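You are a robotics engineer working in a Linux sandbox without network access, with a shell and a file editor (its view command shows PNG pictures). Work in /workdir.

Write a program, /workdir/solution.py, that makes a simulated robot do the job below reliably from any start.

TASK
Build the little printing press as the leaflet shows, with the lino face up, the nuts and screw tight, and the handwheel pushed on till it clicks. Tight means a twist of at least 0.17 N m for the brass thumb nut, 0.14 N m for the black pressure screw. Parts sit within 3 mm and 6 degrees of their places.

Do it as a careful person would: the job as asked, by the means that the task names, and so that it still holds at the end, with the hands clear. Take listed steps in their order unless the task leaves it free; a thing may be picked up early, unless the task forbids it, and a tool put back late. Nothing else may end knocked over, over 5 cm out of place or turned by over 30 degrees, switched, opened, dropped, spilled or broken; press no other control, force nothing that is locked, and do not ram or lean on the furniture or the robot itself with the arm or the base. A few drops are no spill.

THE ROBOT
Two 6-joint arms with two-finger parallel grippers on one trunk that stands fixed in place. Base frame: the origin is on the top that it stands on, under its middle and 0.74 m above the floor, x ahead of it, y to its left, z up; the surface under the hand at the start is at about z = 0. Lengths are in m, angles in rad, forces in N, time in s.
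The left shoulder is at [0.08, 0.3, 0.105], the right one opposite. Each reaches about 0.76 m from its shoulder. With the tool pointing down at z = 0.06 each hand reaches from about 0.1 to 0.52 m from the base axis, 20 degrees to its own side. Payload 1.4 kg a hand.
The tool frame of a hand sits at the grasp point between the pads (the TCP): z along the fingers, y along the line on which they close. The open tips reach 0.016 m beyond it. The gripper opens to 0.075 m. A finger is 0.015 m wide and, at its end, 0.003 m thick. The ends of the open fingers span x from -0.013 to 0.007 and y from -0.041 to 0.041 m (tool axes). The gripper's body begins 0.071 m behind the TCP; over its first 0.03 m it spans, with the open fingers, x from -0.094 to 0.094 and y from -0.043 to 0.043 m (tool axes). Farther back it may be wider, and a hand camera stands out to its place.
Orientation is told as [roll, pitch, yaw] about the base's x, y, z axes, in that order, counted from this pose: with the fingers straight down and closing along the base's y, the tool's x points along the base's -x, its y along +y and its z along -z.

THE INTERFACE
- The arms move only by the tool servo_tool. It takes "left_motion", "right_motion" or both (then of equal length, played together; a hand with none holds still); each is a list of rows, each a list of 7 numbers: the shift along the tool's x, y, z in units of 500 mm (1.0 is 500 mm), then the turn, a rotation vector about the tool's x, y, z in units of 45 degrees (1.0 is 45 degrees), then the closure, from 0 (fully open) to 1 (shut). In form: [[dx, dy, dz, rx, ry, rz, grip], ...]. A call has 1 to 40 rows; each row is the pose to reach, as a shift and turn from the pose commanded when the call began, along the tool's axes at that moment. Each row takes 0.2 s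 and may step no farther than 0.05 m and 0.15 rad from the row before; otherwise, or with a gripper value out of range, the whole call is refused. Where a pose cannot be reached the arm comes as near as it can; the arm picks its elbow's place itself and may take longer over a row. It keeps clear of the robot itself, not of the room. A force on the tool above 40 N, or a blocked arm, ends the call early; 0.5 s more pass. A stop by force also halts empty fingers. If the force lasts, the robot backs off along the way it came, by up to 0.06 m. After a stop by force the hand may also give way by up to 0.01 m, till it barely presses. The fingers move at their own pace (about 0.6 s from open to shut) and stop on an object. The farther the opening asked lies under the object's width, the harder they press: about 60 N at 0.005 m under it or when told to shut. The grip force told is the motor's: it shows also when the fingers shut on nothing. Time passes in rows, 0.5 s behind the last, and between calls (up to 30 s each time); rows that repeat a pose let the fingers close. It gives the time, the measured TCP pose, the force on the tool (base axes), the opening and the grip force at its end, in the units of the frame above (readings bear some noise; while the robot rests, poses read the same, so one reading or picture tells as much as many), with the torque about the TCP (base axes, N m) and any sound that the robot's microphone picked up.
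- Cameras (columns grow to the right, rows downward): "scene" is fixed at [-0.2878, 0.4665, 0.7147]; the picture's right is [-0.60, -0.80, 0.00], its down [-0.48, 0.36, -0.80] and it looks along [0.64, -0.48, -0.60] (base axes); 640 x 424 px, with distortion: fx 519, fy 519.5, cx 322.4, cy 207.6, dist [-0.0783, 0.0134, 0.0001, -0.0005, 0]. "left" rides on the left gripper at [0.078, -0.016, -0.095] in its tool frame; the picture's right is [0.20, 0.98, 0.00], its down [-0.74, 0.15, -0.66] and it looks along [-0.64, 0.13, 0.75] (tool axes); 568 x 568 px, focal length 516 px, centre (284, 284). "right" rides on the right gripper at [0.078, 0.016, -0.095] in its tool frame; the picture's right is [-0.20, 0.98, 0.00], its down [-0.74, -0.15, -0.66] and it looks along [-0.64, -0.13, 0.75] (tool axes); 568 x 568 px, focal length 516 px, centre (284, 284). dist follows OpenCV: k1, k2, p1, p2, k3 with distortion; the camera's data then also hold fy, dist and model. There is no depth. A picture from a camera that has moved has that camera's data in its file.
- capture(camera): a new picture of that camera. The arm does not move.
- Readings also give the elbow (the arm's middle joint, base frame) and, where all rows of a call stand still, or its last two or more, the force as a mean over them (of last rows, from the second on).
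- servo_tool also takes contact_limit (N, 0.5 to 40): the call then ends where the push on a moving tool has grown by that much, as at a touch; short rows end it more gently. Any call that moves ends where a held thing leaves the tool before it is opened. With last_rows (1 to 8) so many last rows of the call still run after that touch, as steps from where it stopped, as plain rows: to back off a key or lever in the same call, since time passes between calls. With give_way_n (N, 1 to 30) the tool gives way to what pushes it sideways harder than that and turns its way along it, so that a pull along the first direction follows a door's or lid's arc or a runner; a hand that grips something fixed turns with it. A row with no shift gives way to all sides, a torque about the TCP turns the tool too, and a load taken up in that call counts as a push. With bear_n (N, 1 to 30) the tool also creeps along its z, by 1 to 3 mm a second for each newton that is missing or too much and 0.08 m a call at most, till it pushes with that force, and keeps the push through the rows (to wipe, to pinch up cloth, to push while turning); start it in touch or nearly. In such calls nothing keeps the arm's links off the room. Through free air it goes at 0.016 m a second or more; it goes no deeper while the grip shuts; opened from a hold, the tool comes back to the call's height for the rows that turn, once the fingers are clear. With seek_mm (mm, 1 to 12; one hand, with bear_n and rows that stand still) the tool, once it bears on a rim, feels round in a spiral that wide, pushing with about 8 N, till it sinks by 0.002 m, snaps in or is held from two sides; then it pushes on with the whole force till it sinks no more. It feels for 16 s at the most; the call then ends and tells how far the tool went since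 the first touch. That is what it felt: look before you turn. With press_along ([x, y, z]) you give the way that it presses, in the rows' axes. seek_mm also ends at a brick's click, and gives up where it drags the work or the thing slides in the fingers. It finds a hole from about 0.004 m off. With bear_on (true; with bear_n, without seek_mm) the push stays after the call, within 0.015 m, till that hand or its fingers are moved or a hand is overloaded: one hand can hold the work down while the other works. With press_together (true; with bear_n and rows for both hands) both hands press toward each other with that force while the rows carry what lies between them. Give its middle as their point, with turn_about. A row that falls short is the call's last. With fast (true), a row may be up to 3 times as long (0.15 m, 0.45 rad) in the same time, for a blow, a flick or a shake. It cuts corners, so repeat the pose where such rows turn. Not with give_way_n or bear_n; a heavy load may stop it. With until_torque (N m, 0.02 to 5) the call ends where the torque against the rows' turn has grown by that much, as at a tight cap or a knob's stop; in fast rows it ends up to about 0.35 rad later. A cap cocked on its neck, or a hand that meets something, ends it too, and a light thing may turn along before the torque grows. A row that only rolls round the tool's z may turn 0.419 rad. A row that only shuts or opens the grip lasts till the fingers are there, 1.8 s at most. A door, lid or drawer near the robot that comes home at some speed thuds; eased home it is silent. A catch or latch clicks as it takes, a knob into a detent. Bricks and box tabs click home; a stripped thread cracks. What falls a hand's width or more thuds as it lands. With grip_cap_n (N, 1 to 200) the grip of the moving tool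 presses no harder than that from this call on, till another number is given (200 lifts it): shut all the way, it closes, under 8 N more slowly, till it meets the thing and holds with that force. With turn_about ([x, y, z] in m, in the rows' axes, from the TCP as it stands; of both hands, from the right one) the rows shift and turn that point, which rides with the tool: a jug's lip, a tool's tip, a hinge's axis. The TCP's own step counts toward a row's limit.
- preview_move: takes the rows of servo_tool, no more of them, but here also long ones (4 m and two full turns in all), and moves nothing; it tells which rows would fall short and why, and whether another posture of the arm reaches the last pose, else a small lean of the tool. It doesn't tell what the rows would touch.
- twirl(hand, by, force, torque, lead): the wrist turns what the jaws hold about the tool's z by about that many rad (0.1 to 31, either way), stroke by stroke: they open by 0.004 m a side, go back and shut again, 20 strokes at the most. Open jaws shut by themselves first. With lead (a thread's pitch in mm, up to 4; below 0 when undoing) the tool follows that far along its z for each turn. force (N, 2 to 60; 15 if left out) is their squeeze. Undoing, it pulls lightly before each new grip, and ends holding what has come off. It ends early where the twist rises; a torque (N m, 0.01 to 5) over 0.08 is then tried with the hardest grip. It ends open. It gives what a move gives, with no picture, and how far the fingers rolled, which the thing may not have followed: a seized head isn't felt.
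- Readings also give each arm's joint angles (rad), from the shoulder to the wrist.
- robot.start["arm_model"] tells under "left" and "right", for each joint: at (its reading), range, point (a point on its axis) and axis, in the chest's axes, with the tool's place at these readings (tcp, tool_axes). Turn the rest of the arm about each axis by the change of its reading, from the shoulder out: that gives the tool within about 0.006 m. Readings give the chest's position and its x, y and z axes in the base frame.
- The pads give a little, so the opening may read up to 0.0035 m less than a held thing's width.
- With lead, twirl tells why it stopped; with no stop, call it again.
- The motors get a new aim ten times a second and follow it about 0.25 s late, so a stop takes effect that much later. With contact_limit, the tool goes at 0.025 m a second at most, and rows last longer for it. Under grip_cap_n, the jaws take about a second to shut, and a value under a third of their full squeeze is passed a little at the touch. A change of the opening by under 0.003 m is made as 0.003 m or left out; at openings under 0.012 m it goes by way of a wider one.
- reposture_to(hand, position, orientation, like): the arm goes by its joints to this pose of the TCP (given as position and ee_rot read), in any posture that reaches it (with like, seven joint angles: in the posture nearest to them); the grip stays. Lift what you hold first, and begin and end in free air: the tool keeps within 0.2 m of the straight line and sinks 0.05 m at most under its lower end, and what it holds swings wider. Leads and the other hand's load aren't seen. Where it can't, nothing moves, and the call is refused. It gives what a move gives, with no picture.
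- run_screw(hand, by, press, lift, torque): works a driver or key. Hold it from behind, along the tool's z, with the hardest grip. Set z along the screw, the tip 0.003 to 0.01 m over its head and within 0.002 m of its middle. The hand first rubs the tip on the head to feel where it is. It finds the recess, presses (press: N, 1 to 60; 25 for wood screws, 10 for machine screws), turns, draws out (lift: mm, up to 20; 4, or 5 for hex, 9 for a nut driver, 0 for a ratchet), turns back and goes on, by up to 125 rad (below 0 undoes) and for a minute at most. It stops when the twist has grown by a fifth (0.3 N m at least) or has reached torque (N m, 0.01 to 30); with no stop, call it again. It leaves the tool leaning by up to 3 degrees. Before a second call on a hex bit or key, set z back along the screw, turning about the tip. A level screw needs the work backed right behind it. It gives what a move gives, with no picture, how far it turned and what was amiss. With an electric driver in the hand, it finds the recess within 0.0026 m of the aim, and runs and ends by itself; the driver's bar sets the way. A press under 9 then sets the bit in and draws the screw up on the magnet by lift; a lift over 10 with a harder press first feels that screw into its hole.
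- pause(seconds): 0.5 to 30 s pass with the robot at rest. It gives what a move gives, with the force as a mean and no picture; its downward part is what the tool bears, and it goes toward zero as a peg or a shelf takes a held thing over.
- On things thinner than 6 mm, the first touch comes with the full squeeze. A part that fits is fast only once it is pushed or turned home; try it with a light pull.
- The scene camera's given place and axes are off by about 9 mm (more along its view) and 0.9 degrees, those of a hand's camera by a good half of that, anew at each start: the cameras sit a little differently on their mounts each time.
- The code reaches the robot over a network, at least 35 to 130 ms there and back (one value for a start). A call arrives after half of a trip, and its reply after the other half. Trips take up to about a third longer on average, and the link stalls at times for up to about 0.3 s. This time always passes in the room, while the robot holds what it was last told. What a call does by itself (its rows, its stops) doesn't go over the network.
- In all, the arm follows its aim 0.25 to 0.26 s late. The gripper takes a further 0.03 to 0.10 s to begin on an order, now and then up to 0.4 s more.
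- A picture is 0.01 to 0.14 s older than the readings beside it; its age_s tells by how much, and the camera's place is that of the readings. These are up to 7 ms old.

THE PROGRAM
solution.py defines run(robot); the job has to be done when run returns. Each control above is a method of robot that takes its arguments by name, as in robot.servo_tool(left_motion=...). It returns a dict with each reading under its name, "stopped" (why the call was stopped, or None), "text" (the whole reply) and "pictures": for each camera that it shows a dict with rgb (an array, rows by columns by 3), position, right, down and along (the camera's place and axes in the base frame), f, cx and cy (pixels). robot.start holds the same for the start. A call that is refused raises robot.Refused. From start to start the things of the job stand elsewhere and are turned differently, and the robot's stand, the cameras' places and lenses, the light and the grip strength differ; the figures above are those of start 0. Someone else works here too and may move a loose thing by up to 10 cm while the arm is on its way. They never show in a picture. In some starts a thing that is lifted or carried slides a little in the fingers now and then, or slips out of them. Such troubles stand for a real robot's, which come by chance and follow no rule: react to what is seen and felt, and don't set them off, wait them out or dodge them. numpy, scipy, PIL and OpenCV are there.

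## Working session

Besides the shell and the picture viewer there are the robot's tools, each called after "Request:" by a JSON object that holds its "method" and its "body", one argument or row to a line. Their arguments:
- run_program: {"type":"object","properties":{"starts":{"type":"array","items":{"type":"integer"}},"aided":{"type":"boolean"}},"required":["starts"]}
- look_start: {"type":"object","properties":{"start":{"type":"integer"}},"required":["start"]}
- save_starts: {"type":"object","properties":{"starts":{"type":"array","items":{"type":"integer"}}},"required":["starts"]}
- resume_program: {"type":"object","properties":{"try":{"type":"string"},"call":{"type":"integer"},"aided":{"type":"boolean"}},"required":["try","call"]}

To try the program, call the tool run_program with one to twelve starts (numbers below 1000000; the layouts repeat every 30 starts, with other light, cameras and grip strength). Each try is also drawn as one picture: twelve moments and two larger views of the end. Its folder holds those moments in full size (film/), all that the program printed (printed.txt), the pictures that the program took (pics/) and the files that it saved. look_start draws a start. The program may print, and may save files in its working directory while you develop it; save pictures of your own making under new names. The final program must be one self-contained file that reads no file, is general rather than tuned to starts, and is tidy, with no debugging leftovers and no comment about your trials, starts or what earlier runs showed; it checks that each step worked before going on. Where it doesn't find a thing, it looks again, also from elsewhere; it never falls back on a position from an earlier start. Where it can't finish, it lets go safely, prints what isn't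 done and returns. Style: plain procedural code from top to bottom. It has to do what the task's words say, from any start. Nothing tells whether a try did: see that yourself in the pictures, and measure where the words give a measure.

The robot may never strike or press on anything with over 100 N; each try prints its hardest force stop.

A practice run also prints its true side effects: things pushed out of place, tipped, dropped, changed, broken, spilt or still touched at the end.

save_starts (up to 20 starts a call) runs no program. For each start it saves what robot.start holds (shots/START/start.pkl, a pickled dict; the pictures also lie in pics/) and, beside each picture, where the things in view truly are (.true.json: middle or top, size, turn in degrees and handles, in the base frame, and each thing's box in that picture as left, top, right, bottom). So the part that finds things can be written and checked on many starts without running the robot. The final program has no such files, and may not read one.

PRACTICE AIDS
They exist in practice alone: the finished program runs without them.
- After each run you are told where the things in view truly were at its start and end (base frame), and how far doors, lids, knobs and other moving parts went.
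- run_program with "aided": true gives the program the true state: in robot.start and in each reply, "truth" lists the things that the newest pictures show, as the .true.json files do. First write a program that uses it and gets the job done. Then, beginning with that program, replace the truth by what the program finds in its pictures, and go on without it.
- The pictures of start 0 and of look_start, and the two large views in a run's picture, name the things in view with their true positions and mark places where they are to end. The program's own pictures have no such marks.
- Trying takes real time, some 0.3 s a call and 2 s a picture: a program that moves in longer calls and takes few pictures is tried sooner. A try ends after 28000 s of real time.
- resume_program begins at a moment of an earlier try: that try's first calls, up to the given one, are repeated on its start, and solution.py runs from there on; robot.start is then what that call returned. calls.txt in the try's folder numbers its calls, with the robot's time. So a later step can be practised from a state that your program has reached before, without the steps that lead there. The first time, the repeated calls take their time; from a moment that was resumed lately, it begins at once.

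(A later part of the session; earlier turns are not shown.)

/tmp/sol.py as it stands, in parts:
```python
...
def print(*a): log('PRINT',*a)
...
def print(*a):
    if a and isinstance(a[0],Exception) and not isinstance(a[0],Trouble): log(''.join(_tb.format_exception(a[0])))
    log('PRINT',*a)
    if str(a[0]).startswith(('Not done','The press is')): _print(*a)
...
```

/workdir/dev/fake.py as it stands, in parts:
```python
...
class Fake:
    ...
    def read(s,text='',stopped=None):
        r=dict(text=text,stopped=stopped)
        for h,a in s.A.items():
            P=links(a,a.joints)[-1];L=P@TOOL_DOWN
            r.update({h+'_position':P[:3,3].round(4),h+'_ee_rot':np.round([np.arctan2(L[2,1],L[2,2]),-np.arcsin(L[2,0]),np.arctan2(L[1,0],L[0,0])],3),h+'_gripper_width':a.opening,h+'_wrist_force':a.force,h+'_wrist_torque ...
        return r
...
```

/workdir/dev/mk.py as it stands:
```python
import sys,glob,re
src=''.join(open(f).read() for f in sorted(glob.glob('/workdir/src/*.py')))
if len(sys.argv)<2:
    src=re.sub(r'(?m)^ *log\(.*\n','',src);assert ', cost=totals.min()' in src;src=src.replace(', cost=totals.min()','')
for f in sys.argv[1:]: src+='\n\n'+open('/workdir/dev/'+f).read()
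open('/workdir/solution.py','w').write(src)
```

```bash
cd /workdir; cat src/f_looking.py src/g_finding.py
```

```text
# ---------------------------------------------------------------- looking with the hand cameras

ORIGIN = Record(pose=HERE)
BOARD_TOP = 0.006
ERROR_SPREAD = np.array([0.04] * 6 + [0.06] * 6 + [0.003, 0.003, 0.006] + [0.008] * 3)


def make_thing(shape, pose, kind=None):
    return Record(shape=shape, pose=pose, kind=kind, swell=-MM, state="loose" if kind and kind.grips else "fixed")


def middle_of(thing):
    return apply(thing.pose, thing.shape.centre)


def scenery():
    return world.fixtures[:2] + world.parts


def anchor(thing, spread, pose=None):
    """A belief that a thing's middle is about where it is now, or at this pose. spread is in the base's axes."""
    pose = thing.pose if pose is None else pose
    place = moved(apply(pose, thing.shape.centre))
    return tie(ORIGIN, place, thing, invert(pose) @ place, spread)


def add_screens(view, arm, joints):
    """Tells a view where the robot is in its way."""
    partner = other(arm)
    view.screens = [(fingers_shape(round(arm.opening / MM)), invert(arm.eye), 0.7 * MM),
                    (hand_of(partner), invert(view.pose) @ tool_at(partner, partner.joints), 2 * MM)]
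    middles = np.vstack([balls(each, at)[:len(ARM_BALLS)] for each, at in ((arm, joints), (partner, partner.joints))])
    view.balls = np.vstack([np.c_[middles, np.tile(RADII[:len(ARM_BALLS)], 2)], POLE])
    return view


def foreseen(arm, joints):
    """The view, without its picture, that an arm would have in a posture."""
    view = Record(pose=camera_at(arm, joints), f=arm.sample.f, size=arm.sample.size, centre=arm.sample.centre)
    return add_screens(view, arm, joints)


def snap(arm):
    """Takes a picture. Its white is the colour of the grey board."""
    shot = world.robot.capture(camera=arm.name)["pictures"][arm.name]
    view = add_screens(make_view(shot, camera_at(arm, arm.joints)), arm, arm.joints)
    view.arm, view.joints = arm, arm.joints
    if world.fixtures:
        board = world.fixtures[1]
        points = box(np.arange(-160, 125, 10), np.arange(-370, 375, 10), [1.5]) * MM
        points = points[in_sight(view, board, points, screens_of(view, scenery()))]
        if len(points) > 25:
            arm.white = np.median(look_up(view.rgb, project(view, apply(invert(view.pose) @ board.pose, points))), axis=(0, 1))
    view.white = view.white if arm.white is None else arm.white
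    return view


def viewpoints(arm, targets, near, far, count=8000):
    """Random postures, none of them reaching backward, whose camera has a target above the fingers. Gives joints, camera poses and costs."""
    ways = unit(world.chance.normal(size=(count, 3)))
    ways[:, 2] = -np.abs(ways[:, 2])
    right = unit(np.cross(ways, world.chance.normal(size=(count, 3))))
    cameras = np.tile(HERE, (count, 1, 1))
    cameras[:, :3] = np.stack([right, np.cross(ways, right), ways, targets - ways * world.chance.uniform(near, far, (count, 1))], 2)
    cameras = cameras[(cameras[:, 2, 3] > 0.04) & (ways[:, 2] < -0.1)] @ rigid(-0.24 * X)
    joints = joints_for(arm, cameras @ invert(arm.eye))
    costs = np.where(np.abs(joints[:, 0]) < 1.45, strain(arm, joints, 0.06) + 0.15 * length(joints - arm.joints), np.inf)
    return tuple(values[np.isfinite(costs)] for values in (joints, cameras, costs))


def go_to_best(arm, joints, costs, judge):
    """Goes to the cheapest posture that has room, with what judge adds to its cost. Tells whether there is one."""
    ranked = []
    for k in np.argsort(costs)[:min(400, np.isfinite(costs).sum())]:
        room, lowest = clearance(arm, joints[k:k + 1])
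        if room[0] > 1.2 * world.margin and lowest[0] > 0.03 + world.margin:
            ranked.append((costs[k] + judge(joints[k]), k))
            if len(ranked) == 30:
                break
    return any(manages(travel, arm, joints[k]) for _, k in sorted(ranked)[:4])


def share_in_sight(view, thing):
    whole = outline(thing.shape, apply(invert(thing.pose), view.pose[:3, 3]))[::3, :3]
    return in_sight(view, thing, whole, screens_of(view, scenery())).mean()


def look_at(arm, thing, near, far, dislike):
    """A picture of a thing, if there is a place to take it from. dislike rates postures by their joints and the ways to the camera."""
    for count, beyond in ((8000, 0), (40000, 0.08)):
        joints, cameras, costs = viewpoints(arm, middle_of(thing), near, far + beyond, count)
        ways = cameras[:, :3, 3] - middle_of(thing)
        costs += dislike(joints, unit(ways)) + 5 * length(ways)
        if go_to_best(arm, joints, costs, lambda posture: 5 * (1 - share_in_sight(foreseen(arm, posture), thing))):
            return snap(arm)
    return None


def shaken(shape, poses, count, spread):
    """Each pose, and count more that stray from it by about spread."""
    strays = world.chance.normal(size=(count, 6)) * spread * np.repeat([MM, PI / 180], 3)
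    return np.array([moved(stray[:3]) @ turned_about(apply(pose, shape.centre), stray[3:]) @ pose
                     for pose in poses for stray in np.vstack([np.zeros(6), strays])])


def best_fit(view, thing, poses, spread, reach=22):
    """Leaves a thing at the pose near these that fits a picture best. Gives its score and its share in sight."""
    fits = []
    starts = slide(view, thing.shape, shaken(thing.shape, poses, 12, np.minimum(spread, 5) * 0.7), reach, 1)
    for thing.pose in [pose for _, pose in starts[:3]] + [poses[0]]:
        belief = anchor(thing, spread)
        widest = np.clip(thing.shape.radius / length(middle_of(thing) - view.pose[:3, 3]) * 15, 2.5, 6)
        for _ in range(4):
            before = thing.pose
            adjust([thing], [(view, thing)], [belief], scenery(), np.geomspace(widest, 1, 8))
            if length(apply(thing.pose, thing.shape.corners) - apply(before, thing.shape.corners)).max() < 2 * MM:
                break
        score, share = fit_score(view, thing, scenery())
        fits.append((score + 0.3 * tint_score(view, thing, scenery()), score, share, thing.pose))
        if fits[-1][0] > 1.17:
            break
    _, score, share, thing.pose = max(fits, key=lambda fit: fit[0])
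    return score, share


# ---------------------------------------------------------------- calibration

def find_fingers(arm, views):
    """Finds where the camera sits on the hand, from the outline of the open fingers."""
    shape = fingers_shape(round(FULL_OPENING / MM))
    keep = (shape.edges[:, 2] > -0.038) & (np.abs(shape.edges[:, 5]) + (shape.edges[:, 2] > 0.0155) > 0.3)
    fingers = make_thing(with_edges(shape, keep), invert(arm.lens))
    belief = tie(ORIGIN, fingers.pose @ arm.lens, fingers, arm.lens, (4, 4, 6, 0.35, 0.35, 0.35))
    views = [Record(**{**vars(view), "pose": HERE, "screens": [], "balls": POLE[:0]}) for view in views]
    points, _, normals = edge_pixels(views[0], fingers.pose, seen_edges(views[0], fingers, []))
    shifts = box(np.arange(-12, 12.1, 0.75), np.arange(-12, 12.1, 0.75), np.arange(-15, 15.1, 1.5)) * MM
    scores = 0
    for view in views[:3]:
        slopes = np.dstack(np.gradient(cv2.GaussianBlur(view.image.mean(2), (0, 0), 1.7))[::-1])
        found = (look_up(slopes, project(view, points + batch[:, None])) for batch in np.array_split(shifts, 60))
        scores += np.concatenate([np.abs(np.sum(slope * normals, axis=2)).clip(0, 3).mean(1) for slope in found])
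    fingers.pose = moved(shifts[scores.argmax()]) @ fingers.pose
    adjust([fingers], [(view, fingers) for view in views], [belief], [], (4, 3, 2, 2, 1.5, 1, 1, 1))
    arm.eye = invert(fingers.pose)


def fit_arms():
    """Fits both arms' errors to all sightings of the frame, and the frame's place, too, till parts are placed by it."""
    def misses(values):
        frame = world.frame.pose @ untwist(values[36:])
        rows = [values[:36] / np.tile(ERROR_SPREAD, 2), frame[2, :2] / 0.002, [(frame[2, 3] - BOARD_TOP) / 0.002]]
        rows.append(values[36:] * 1e5 * bool(world.parts))
        for arm, errors in zip(world.arms, (values[:18], values[18:36])):
            if arm.sightings:
                joints, frames, weights = map(np.array, zip(*arm.sightings))
                off = frames @ invert(frame) @ modelled_camera(arm, joints, errors)
                off = np.c_[off[:, :3, 3], (off[:, (2, 0, 1), (1, 2, 0)] - off[:, (1, 2, 0), (2, 0, 1)]) / 2]
                rows.append(np.einsum("nij,nj->ni", weights, off).ravel())
        return np.concatenate(rows)

    start = np.concatenate([arm.errors for arm in world.arms] + [np.zeros(6)])
    values = least_squares(misses, start, loss="soft_l1", f_scale=2, x_scale=0.01, max_nfev=15).x
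    world.arms[0].errors, world.arms[1].errors = values[:18], values[18:36]
    for thing in world.fixtures:
        thing.pose = thing.pose @ untwist(values[36:])


def note_sighting(view):
    """Uses a view that stands rightly to the frame to calibrate the arm."""
    loose = tie(ORIGIN, view.pose, view, HERE, (20, 20, 20, 5, 5, 5))
    pose, covariance = view.pose, adjust([view], [(view, world.frame)], [loose], scenery(), (1,))
    covariance, view.pose = 9 * covariance + np.diag([MM] * 3 + [0.004] * 3) ** 2, pose
    view.arm.sightings.append((view.joints, invert(view.pose) @ world.frame.pose, invert(np.linalg.cholesky(covariance))))
    fit_arms()


def sight_frame(view):
    """Finds the frame near its known place in a picture, and calibrates with it."""
    frame, known = world.frame, world.frame.pose
    poses = shaken(frame.shape, [known], 40, np.repeat([10, 4], 3) / np.sqrt(1 + len(view.arm.sightings)))
    score, share = best_fit(view, frame, [pose for _, pose in slide(view, frame.shape, poses, 80)[:4]], (30, 30, 30, 6, 6, 6))
    found, frame.pose = frame.pose, known
    if score > 0.73 and share > 0.4:
        view.pose = known @ invert(found) @ view.pose
        note_sighting(view)


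def find_frame():
    """Looks over the table between the arms till the frame shows."""
    kind = make_kind("frame", frame_shape(), "green", [Z], [])
    for attempt in range(10):
        arm = world.arms[attempt % 2]
        park(other(arm))
        target = np.array([0.35, 0, 0.05]) + world.chance.normal(0, (0.03, 0.1, 0)) * (attempt > 1)
        joints, cameras, costs = viewpoints(arm, target, 0.36, 0.44)
        costs += 10 * length(cameras[:, :3, 3] - (0.2, 0.2 * arm.side, 0.36))
        go_to_best(arm, joints, costs, lambda posture: 0)
        view = snap(arm)
        found = search(view, kind, BOARD_TOP, lambda place: length(place - target) < 0.35)
        world.frame = make_thing(kind.shape, HERE, kind)
        if found and best_fit(view, world.frame, [pose for _, pose in found[:8]], (30, 30, 30, 8, 8, 8))[0] > 0.73:
            pose = world.frame.pose if world.frame.pose[0, 0] > 0 else world.frame.pose @ rigid(PI * Z)
            world.fixtures = [world.frame, make_thing(board_shape(), pose), make_thing(surroundings_shape(), pose)]
            world.frame.pose = pose
            return note_sighting(view)
    raise Trouble("the press frame was not found")


def calibrate(arm):
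    """Looks at the frame from postures that differ as much as they can."""
    park(other(arm))
    views = [arm.sample]

    def sameness(joints, ways):
        earlier = np.array([sighting[0] for sighting in arm.sightings] + [arm.joints])
        return 2 * np.exp(-length(joints[:, None] - earlier).min(1)) + 10 * np.maximum(0.4 - ways[:, 2], 0)

    for _ in range(20):
        view = look_at(arm, world.frame, 0.33 if len(arm.sightings) < 3 else 0.25, 0.4, sameness)
        if view:
            sight_frame(view)
            view.maps.clear()
            views.append(view)
        if len(arm.sightings) >= 7:
            return find_fingers(arm, views)
    raise Trouble("the %s camera does not make out the frame" % arm.name)

# ---------------------------------------------------------------- finding the parts

CELLS = box(np.arange(0, 600, 20), np.arange(-620, 621, 20), [20]) * MM


def promise(places):
    """How likely a part lies at these places: most of all on the board, and between it and the robot."""
    board, surroundings = world.fixtures[1:]
    local = apply(invert(board.pose), places)
    beyond = np.maximum(np.abs(local[:, :2] - (-0.07, 0)) - (0.24, 0.41), 0)
    taken = (depth(surroundings.shape, local) < 0) | (np.abs(local[:, :2]) < (0.08, 0.05)).all(1)
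    for base in [POLE[0]] + [arm.base for arm in world.arms]:
        taken |= length(places[:, :2] - base[:2]) < 0.06
    return np.exp(-length(beyond) / 0.02) * ~taken


def cells_in_sight(view):
    """The table's cells that a view shows well, with the room round them."""
    near = (length(CELLS - view.pose[:3, 3]) < 0.45) & (unit(view.pose[:3, 3] - CELLS)[:, 2] > 0.5)
    near[near] = in_sight(view, ORIGIN, CELLS[near], screens_of(view, [world.frame]))
    return cv2.erode(near.reshape(30, -1).astype(np.uint8), np.ones((3, 3))).ravel() > 0


def survey_view():
    """A picture of as much as possible of the table that still needs a look."""
    choices = []
    for arm in world.arms:
        targets = CELLS[world.chance.choice(len(CELLS), 4000, p=world.unseen / world.unseen.sum())]
        joints, cameras, costs = viewpoints(arm, targets, 0.27, 0.36, len(targets))
        pixels = project(arm.sample, apply_all(invert(cameras), CELLS))
        ways = cameras[:, None, :3, 3] - CELLS
        shown = (np.abs(pixels - (284, 130)) < (240, 100)).all(2) & (length(ways) < 0.43) & (unit(ways)[..., 2] > 0.55)
        choices.append((arm, joints, costs, shown @ world.unseen * (1 + 0.5 * (arm is world.looker))))
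    arm, joints, costs, worth = max(choices, key=lambda choice: choice[3].max(initial=0))
    world.looker, weights = arm, world.unseen * 15 / worth.max()
    park(other(arm))
    ranks = (costs - worth * 15 / worth.max()).argsort().argsort()
    go_to_best(arm, joints, ranks * 0.002, lambda posture: -weights @ cells_in_sight(foreseen(arm, posture)))
    view = snap(arm)
    world.unseen *= np.where(cells_in_sight(view), 0.1, 1)
    world.unseen *= 1 - 0.3 * np.exp(-(length(np.cross(unit(CELLS - view.pose[:3, 3]), view.pose[:3, 2])) / 0.4) ** 2)
    return view


def map_ground():
    """Notes the highest and the lowest level that a loose part can rest on, all over the table."""
    world.ground = widened(height_map(world.fixtures[:2] + [part for part in world.parts if part.state == "fitted"]), 5)
    world.floor = -widened(-height_map(world.fixtures[1:2]), 5)


def credit(view, part, score, share):
    """How much a sighting of a loose part is worth: nothing where it cannot be one."""
    points = apply(part.pose, part.shape.hull_points)
    tint = tint_score(view, part, scenery())
    frame, _, surroundings = world.fixtures
    if score < 0.68 or share < 0.55 or tint < 0.35 or points[:, 2].min() < -0.012 or gap(frame.shape, frame.pose, part.shape, part.pose) < -0.003:
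        return 0
    if depth(surroundings.shape, apply(invert(surroundings.pose), middle_of(part)[None]))[0] < -0.003:
        return 0
    floating = max(0, headroom(world.ground, points) - 0.005, -headroom(world.floor, points) - 0.003)
    misses = sum(kind is part.kind and length(place - middle_of(part)) < 0.015 for kind, place in world.mistakes)
    return max(0, score + 0.3 * tint + 0.15 * share + 0.06 * np.log2(part.shape.radius / 0.02) - 20 * floating - 0.05 * misses)


def missing(kind, parts):
    return sum(step.name == kind.name for step in STEPS) - sum(part.kind is kind for part in parts)


def note_part(part):
    """Lists a newly seen part, unless something better is known in its place or enough of its kind are."""
    rivals = [rival for rival in world.parts if rival.state != "held" and (
        length(middle_of(rival) - middle_of(part)) < 0.015 or gap(rival.shape, rival.pose, part.shape, part.pose) < -0.004)]
    if not missing(part.kind, without(world.parts, rivals)):
        rivals += loose_parts(part.kind)[-1:] or [world.frame]
    if all(rival.state == "loose" and rival.credit < part.credit for rival in rivals):
        world.parts = without(world.parts, rivals) + [part]


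def spot_parts(view, leniency=0):
    """Searches a picture for parts. With leniency, the missing kinds are sought leaning, too, and on weaker signs."""
    eye = view.pose[:3, 3]
    for kind in world.kinds.values():
        slack, tried = leniency * (missing(kind, world.parts) > 0), []
        found = search(view, kind, BOARD_TOP + 0.003, lambda place: length(place - eye) < 0.5 and abs(place[1]) < 0.65)
        found = [(apply(pose, kind.shape.centre), pose) for score, pose in found if score > (0.5 if slack else 0.58)]
        for place, guess in found:
            if len(tried) < 4 and all(length(place - earlier) > 0.03 for earlier in tried):
                tried.append(place)
                part = make_thing(kind.shape, HERE, kind)
                known, world.parts = world.parts, [rival for rival in world.parts if rival.state != "loose"]
                fit = best_fit(view, part, [pose for near, pose in found if length(near - place) < 0.02][:3], (20, 20, 5, 8, 8, 20))
                part.credit = credit(view, part, *fit)
                if slack and part.credit < 1.1 and all(length(middle_of(rival) - place) > 0.02 for rival in known):
                    part.pose = guess
                    examine(view, part)
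                world.parts = known
                if part.credit > 1.1 - slack:
                    note_part(part)


def loose_parts(kind):
    return sorted((part for part in world.parts if part.kind is kind and part.state == "loose"), key=lambda part: -part.credit)


def survey():
    """Looks over the table till it is covered and every part is known, so that none is in the way unseen."""
    leniency = 0
    for _ in range(24):
        if world.unseen.sum() < 0.1 * promise(CELLS).sum():
            if len(world.parts) == len(STEPS):
                return
            world.unseen, leniency = world.unseen + 0.01 * promise(CELLS), 0.01
        spot_parts(survey_view(), leniency)


def forget(part):
    """Takes a part off the list, and asks for a new look round the place where it was."""
    world.parts, part.state = without(world.parts, [part]), "lost"
    near = np.exp(-(length(CELLS[:, :2] - middle_of(part)[:2]) / 0.12) ** 4)
    world.unseen = np.maximum(world.unseen, 3 * near * (promise(CELLS) > 0))


def doubt(part):
    """Forgets a part, and trusts later sightings in its place less."""
    world.mistakes.append((part.kind, middle_of(part)))
    forget(part)


def examine(view, part):
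    """Fits a loose part anew on a close picture, whichever way up it lies. Tells whether it is there."""
    kind, guess = part.kind, part.pose
    height = apply(guess, kind.shape.corners)[:, 2].min()
    rests = [moved((*middle_of(part)[:2], height)) @ rest_poses(kind, [up]) for up in kind.ups]
    fits = []
    for groups in ([guess[None]] + rests, [shaken(kind.shape, poses, 12, np.array([0, 0, 0, 15, 15, 4])) for poses in rests]):
        for poses in groups:
            starts = [pose for _, pose in slide(view, kind.shape, poses, 60)[:3]] if len(poses) > 1 or kind.round else [guess]
            worth = credit(view, part, *best_fit(view, part, starts, (20, 20, 5, 10, 10, 20)))
            lean = angle_between(np.array(kind.ups)[:, None], (part.pose @ kind.twins)[:, 2, :3]).min()
            fits.append((worth + (0.1 * np.log(1 + len(seen_edges(view, part, []))) - 0.2 * lean) * (worth > 0), worth, part.pose))
        _, part.credit, pose = max(fits, key=lambda fit: fit[0])
        if part.credit > 1.3:
            break
    part.pose = pose if part.credit else guess
    return part.credit > 0


def face_wheel(view, wheel):
    """Turns the handwheel's pose round unless its brass cap is on the right face. Tells whether a face shows."""
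    way = unit(apply(invert(wheel.pose), view.pose[:3, 3]) - wheel.shape.centre)
    hub = lathe([(1.5, 0), (3, 0)], Y, -14 * Y * (way[1] < 0), sides=8) * MM
    if abs(way[1]) < 0.35 or not in_sight(view, wheel, hub, screens_of(view, scenery())).all():
        return False
    red, green, _ = np.median(look_up(view.rgb, project(view, apply(invert(view.pose) @ wheel.pose, hub)))[:, 0], axis=0) / view.white
    if (green > 0.45 * red) != (way[1] < 0):
        wheel.pose = wheel.pose @ turned_about(wheel.shape.centre, PI * Z)
    return True


def face_roller(view, roller):
    """Turns the steel roller's pose round unless the long end of its shaft is on the right side. Tells whether that end shows."""
    end = with_edges(roller.shape, roller.shape.edges[:, 1] < -0.052)
    poses = roller.pose, roller.pose @ rigid(PI * Z)
    scores = [fit_score(view, make_thing(end, pose), without(scenery(), [roller]))[0] for pose in poses]
    if scores[1] > scores[0]:
        best_fit(view, roller, poses[1:], (20, 20, 5, 10, 10, 20))
    return max(scores) > max(0.5, min(scores) + 0.2)


def inspect(part):
    """Takes close looks at a loose part from different sides, till one is clear or two agree."""
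    place, tried, poses = middle_of(part), [np.zeros(3)], []
    face = {"handwheel": face_wheel, "steel roller": face_roller}.get(part.kind.name)
    arms = sorted(world.arms, key=lambda arm: abs(length(place - arm.base) - 0.3))

    def dislike(joints, ways):
        edge_on = (np.abs(ways @ part.pose[:3, 1]) < 0.5) & (face is face_wheel)
        return 8 * (ways[:, 2] - 0.8) ** 2 + 2 * (ways @ np.array(tried).T).max(1) + 5 * edge_on

    for arm in (arms[0], arms[0], arms[1], arms[0]):
        park(other(arm))
        view = look_at(arm, part, 0.16 + part.shape.radius, 0.22 + part.shape.radius, dislike)
        if not view:
            continue
        tried.append(unit(view.pose[:3, 3] - place))
        if examine(view, part) and (not face or face(view, part)):
            if part.credit > 1.23 or any(stray(part, pose) < 6 * MM for pose in poses):
                return True
            poses.append(part.pose)
        if len(tried) > 2 and not poses:
            break
    return False


def find(kind):
    """A loose part of this kind, seen from close by. The longer it takes, the wider and the more lenient the search."""
    for attempt in range(20):
        candidates = loose_parts(kind)
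        if not candidates:
            world.unseen = world.unseen + 0.01 * promise(CELLS) ** (4 / (4 + attempt))
            spot_parts(survey_view(), 0.01 + 0.005 * attempt)
        elif inspect(candidates[0]):
            return candidates[0]
        else:
            doubt(candidates[0])
    world.mistakes = []
    raise Trouble("no %s was found" % kind.name)
```

```bash
cd /workdir; cat src/h_planning.py; python - <<'E'
import ast,re,collections
s=open('solution.py').read();t=ast.parse(s)
names=[n.name for n in ast.walk(t) if isinstance(n,(ast.FunctionDef,ast.ClassDef))]+[x.id for n in t.body if isinstance(n,ast.Assign) for tt in n.targets for x in ast.walk(tt) if isinstance(x,ast.Name)]
names+=[a.asname or a.name for n in t.body if isinstance(n,(ast.Import,ast.ImportFrom)) for a in n.names]
print([n for n in names if len(re.findall(r'\b%s\b'%n,s))<2], [n for n,c in collections.Counter(names).items() if c>1])
print(max(map(len,s.split('\n'))), re.findall(r'truth|open\(|pickle|imwrite',s))
E
```

```text
# ---------------------------------------------------------------- choosing grasps
# The hand comes and goes straight from above, so a map of heights tells where it has room.

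MAP_CORNER, MAP_SIZE = np.array([-0.2, -0.9]), np.array([1000, 1800])
HOVER = 0.045


def height_map(things):
    """The top of the highest thing over each square millimetre."""
    heights = np.zeros(MAP_SIZE, np.float32)
    for thing in things:
        for solid, planes in zip(thing.shape.solids, np.split(thing.shape.planes, thing.shape.first[1:])):
            corners = (apply(thing.pose, solid)[:, :2] - MAP_CORNER) / MM
            low, high = (np.clip(end, 0, MAP_SIZE).astype(int) for end in (corners.min(0), corners.max(0) + 2))
            patch = np.s_[low[0]:high[0], low[1]:high[1]]
            normals = planes[:, :3] @ thing.pose[:3, :3].T
            rise = np.where(np.abs(normals[:, 2]) < 1e-6, 1e-6, normals[:, 2])
            cells = np.moveaxis(np.mgrid[patch], 0, 2) * MM + MAP_CORNER
            levels = (normals @ thing.pose[:3, 3] - planes[:, 3] - cells @ normals[:, :2].T) / rise
            top = levels[..., rise > 0].min(2)
            heights[patch] = np.maximum(heights[patch], top * (top > levels[..., rise < 0].max(2)))
    return heights


def widened(heights, radius):
    return cv2.dilate(heights, cv2.getStructuringElement(cv2.MORPH_ELLIPSE, (2 * radius + 1,) * 2))


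def headroom(heights, points):
    """How far the lowest of some points is above the map."""
    cells = ((points[..., :2] - MAP_CORNER) / MM + 0.5).astype(int).clip(0, MAP_SIZE - 1)
    return (points[..., 2] - heights[cells[..., 0], cells[..., 1]]).min(-1)


def maps_around(part, tight, roomy, resting=False):
    """Maps of all but a part, widened by the room that the hand needs and by the room that it likes."""
    heights = height_map(obstacles(part))
    sink = headroom(heights, apply(part.pose, part.shape.hull_points)) if resting else 0
    heights += np.clip(sink, -0.006, 0.005) * (sink < 0.005)
    return widened(heights, tight), widened(heights, roomy)


def reach_costs(arm, tools, shifts):
    """The strain of the worst posture that the tools have at these shifts."""
    costs = np.zeros(tools.shape[:-2])
    for shift in shifts:
        open_ = np.isfinite(costs)
        joints = joints_for(arm, moved(shift) @ tools[open_])
        costs[open_] = np.maximum(costs[open_], strain(arm, joints, 0.02 if arm.held else 0.06))
    return costs


def way_out(tool):
    """The steepest way up along the faces that the fingers close on."""
    return unit(Z - tool[2, 1] * tool[:3, 1])


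def grasp_costs(arm, kind, grasps, pose, maps, shifts, drop=0, releasing=False):
    """For each twin and grasp on a part at a pose: a cost, and how far above the pose the hand has to stop."""
    tools = (pose @ kind.twins)[:, None] @ grasps.poses
    slants, stops = np.abs(tools[..., :3, 1] @ unit(shifts[0])), np.zeros(tools.shape[:2])
    costs = np.where((tools[..., 2, 2] < 0.2) & (slants < (0.2 if releasing else 0.6)), 0.4 * (1 + tools[..., 2, 2]) + 2 * slants, np.inf)
    costs[np.isfinite(costs)] += reach_costs(arm, tools[np.isfinite(costs)], shifts)
    for failure in world.failures:
        costs += 2 * np.exp(-np.sum(((tools - failure) / [0.7, 0.7, 0.7, 0.03]) ** 2, axis=(2, 3)))
    for t, g in zip(*np.nonzero(np.isfinite(costs))):
        opening = min(grasps.widths[g] + 7, 75) if releasing else grasps.openings[g]
        points = apply(tools[t, g].astype(np.float32), hand_points(arm.side, int(grasps.widths[g]), int(opening)))
        if slants[t, g] > 0.1:
            points = np.vstack([points, points + 0.02 * way_out(tools[t, g])])
        stops[t, g] = max(0, MM - headroom(maps[0], points))
        squeeze = np.clip(2 * MM - stops[t, g] - headroom(maps[1], points), 0, 0.008)
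        costs[t, g] += np.inf if stops[t, g] > drop else 80 * stops[t, g] + 150 * squeeze
    return costs, stops


def grasps_of(kind):
    """The grasps on a kind in which the pads have enough to hold and the rest of the hand keeps off."""
    if kind.grasps is None:
        pad = box(np.arange(-12, 6.5), [0], np.arange(-8, 16)) * MM
        pad = pad[depth(fingers_shape(0), pad + MM * Y) < 0]
        rows = []
        for closing, width, middles in kind.grips:
            for middle, turn, reach, sign in itertools.product(middles, np.arange(0, 360, 7.5), (13, 9, 2), (1, -1)[:2 - kind.round]):
                ahead = rigid(closing * np.radians(turn))[:3, :3] @ np.roll(closing, 1)
                pose = from_axes(np.cross(sign * closing, ahead), sign * closing, ahead, np.multiply(middle, MM)) @ moved((MM, 0, -reach * MM))
                area = min((depth(kind.shape, apply(pose, pad + side * (width / 2 - 1) * MM * Y)) < 0).sum() for side in (1, -1))
                lever = length(np.multiply(middle, MM) - kind.shape.centre)
                if area > 24 and gap(hand_shape(1, width + 7), pose, kind.shape, HERE) > 1.5 * MM:
                    cost = 40 / area + 100 * lever * (1 + kind.weight) / np.sqrt(area) + 0.3 * (reach > 9) + 0.6 * (width < 12)
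                    rows.append((pose, width, min(75, width + 12), cost))
        kind.grasps = Record(**dict(zip(("poses", "widths", "openings", "costs"), map(np.array, zip(*rows)))))
    return kind.grasps


def fitted(name):
    return next((part for part in world.parts if part.state == "fitted" and part.kind.name == name), None)


def base_of(step):
    return fitted(step.base) or world.frame


def base_pose(step):
    """The frame's pose as the part that a step builds on has it."""
    base = base_of(step)
    return base.pose if base is world.frame else base.pose @ invert(base.step.seat)


def way_of(step):
    return world.frame.pose[:3, :3] @ step.way


def seat_costs(arm, part, grasps, step):
    """For each twin and grasp: the cost of setting a part in, and how far above its seat it is let go.

    A held part gets some slack. The screw's knob should not hide its shank from the hand's camera."""
    shifts, slack = [way_of(step) * (step.gates[0] + 0.005), np.zeros(3)], bool(arm.held)
    maps = [heights + (step.room - 2) * (1 - 0.3 * slack) * MM for heights in maps_around(part, step.room - slack, 2 * step.room)]
    costs, stops = grasp_costs(arm, part.kind, grasps, base_pose(step) @ step.entry, maps, shifts, step.drop + 2 * MM * slack, True)
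    costs += 5 * (step.name == "screw") * (unit((grasps.poses @ arm.eye)[:, :3, 3] - part.shape.centre)[:, 2] > 0.72)
    return np.where(arm.side * step.way[1] < 0, np.inf, costs), stops


def free_spots(part, count):
    """Places on the board with room round them, spread over what the arms reach."""
    taken = height_map(obstacles(part)) > BOARD_TOP + 0.004
    room = cv2.distanceTransform((~taken).astype(np.uint8), cv2.DIST_L2, 3) * MM
    inset = part.shape.radius / MM
    spots = apply(world.fixtures[1].pose, box(np.arange(inset - 165, 100, 10), np.arange(-300, 301, 10), [0]) * MM)
    cells = ((spots[:, :2] - MAP_CORNER) / MM).astype(int)
    space = np.minimum(room[cells[:, 0], cells[:, 1]] - part.shape.radius, length(spots[:, :2] - middle_of(world.frame)[:2]) - 0.11)
    chosen = []
    for aim in np.linspace(-0.15, 0.2, count):
        worth = space.clip(None, 0.04) - 0.15 * length(spots[:, :2] - (0.25, aim)) - (space < 0.012)
        chosen.append(spots[worth.argmax()])
    return np.unique(chosen, axis=0)


def table_costs(arm, kind, grasps, poses):
    """For each pose on the open table and each grasp: a rough cost of the best twin."""
    costs = np.full((len(poses), len(kind.twins), len(grasps.poses)), np.inf)
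    corners = np.array([hand_shape(arm.side, int(opening)).corners for opening in grasps.openings])
    for k, pose in enumerate(poses):
        tools = (pose @ kind.twins)[:, None] @ grasps.poses
        lowest = np.einsum("tgd,gnd->tgn", tools[..., 2, :3], corners).min(2) + tools[..., 2, 3]
        fine = (tools[..., 2, 2] < -0.2) & (np.abs(tools[..., 2, 1]) < 0.2) & (lowest > BOARD_TOP + 0.5 * MM)
        costs[k][fine] = reach_costs(arm, tools[fine], [HOVER * Z, 0 * Z]) + 0.8 * (1 + tools[fine][:, 2, 2])
    return costs.min(1)


def table_poses(part):
    """Steady poses in which a part can be put down."""
    kind = part.kind
    ups = {"screw": [X], "nut": [Z, -Z, X]}.get(kind.name, kind.ups)
    return np.array([moved(spot) @ pose for spot in free_spots(part, 3) for pose in rest_poses(kind, ups, 30)])


def shifted_poses(part):
    """Poses on free spots of the board in which a part lies the same way up as now."""
    level = resting(part.shape, part.pose[2, :3])
    return np.array([moved(spot) @ turn @ level for spot in free_spots(part, 5) for turn in spin(2, np.arange(12) * PI / 6)])


def regrasp_costs(part, picks, seats, toll):
    """Poses to put a part down in, and for each of them, each arm and each grasp the cost of going on that way."""
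    kind, grasps = part.kind, grasps_of(part.kind)
    poses, maps = table_poses(part), maps_around(part, 2, 8)
    table = np.stack([table_costs(arm, kind, grasps, poses) for arm in world.arms], axis=1)
    checked = set()
    while True:
        onward = seats
        for _ in range(4):
            values = (table + grasps.costs + onward).min((1, 2)) + toll
            through = table + values[:, None, None]
            onward = np.minimum(seats, through.min(0))
        first = (through + picks).min((1, 2)).argmin()
        second = (through + table[first] + grasps.costs).min((1, 2)).argmin()
        if {first, second} <= checked or len(checked) > 24:
            return poses, through
        for k in {first, second} - checked:
            checked.add(k)
            table[k] = [grasp_costs(arm, kind, grasps, poses[k], maps, [HOVER * Z, 0 * Z], MM)[0].min(0) for arm in world.arms]


def plan(part, step, toll):
    """The arm and grasp to take a part with, and the poses to put it down in, best first, if it cannot go straight in.

    toll is the cost of putting it down and taking it anew. Where no grasp leads on, the part is only moved into the open."""
    kind, grasps = part.kind, grasps_of(part.kind)
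    maps = maps_around(part, 2, 8, True)
    picks, stops = np.swapaxes([grasp_costs(arm, kind, grasps, part.pose, maps, [HOVER * Z, 0 * Z], 8 * MM) for arm in world.arms], 0, 1)
    picks += grasps.costs + 400 * stops
    deep = np.where(stops > 3 * MM, np.inf, picks)
    onward = seats = np.array([seat_costs(arm, part, grasps, step)[0].min(0) for arm in world.arms])
    if not (deep.min(1) + seats).min() < (seats + grasps.costs).min() + toll + 1:
        poses, through = regrasp_costs(part, deep.min(1), seats, toll)
        onward = np.minimum(seats, through.min(0))
    totals = deep + onward[:, None]
    stuck = not np.isfinite(totals.min())
    if not np.isfinite(picks.min()):
        doubt(part)
        raise Trouble("there is no way to take the %s" % kind.name)
    a, t, g = np.unravel_index((picks if stuck else totals).argmin(), totals.shape)
    pose = invert(part.pose) @ moved(stops[a, t, g] * Z) @ part.pose @ kind.twins[t] @ grasps.poses[g]
    grasp = Record(pose=pose, width=grasps.widths[g], opening=grasps.openings[g], cost=totals.min())
    if stuck:
        return world.arms[a], grasp, list(world.chance.permutation(shifted_poses(part)))
    if onward[a, g] == seats[a, g]:
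        return world.arms[a], grasp, []
    return world.arms[a], grasp, [poses[k] for k in np.argsort(through[:, a, g])[:12] if np.isfinite(through[k, a, g])]
['run'] ['dislike']
146 []
```

```bash
cd /workdir; python dev/mk.py; cp solution.py /tmp/final_038.py; md5sum solution.py; df -h /workdir | tail -1; du -sh runs; free -m | head -2
```

```text
01dcc8b7c90221c26694331d923ee84e  solution.py
/dev/vda        252G   26G   56G  32% /
22G	runs
               total        used        free      shared  buff/cache   available
Mem:            3984         398        3189          13         692        3586
```

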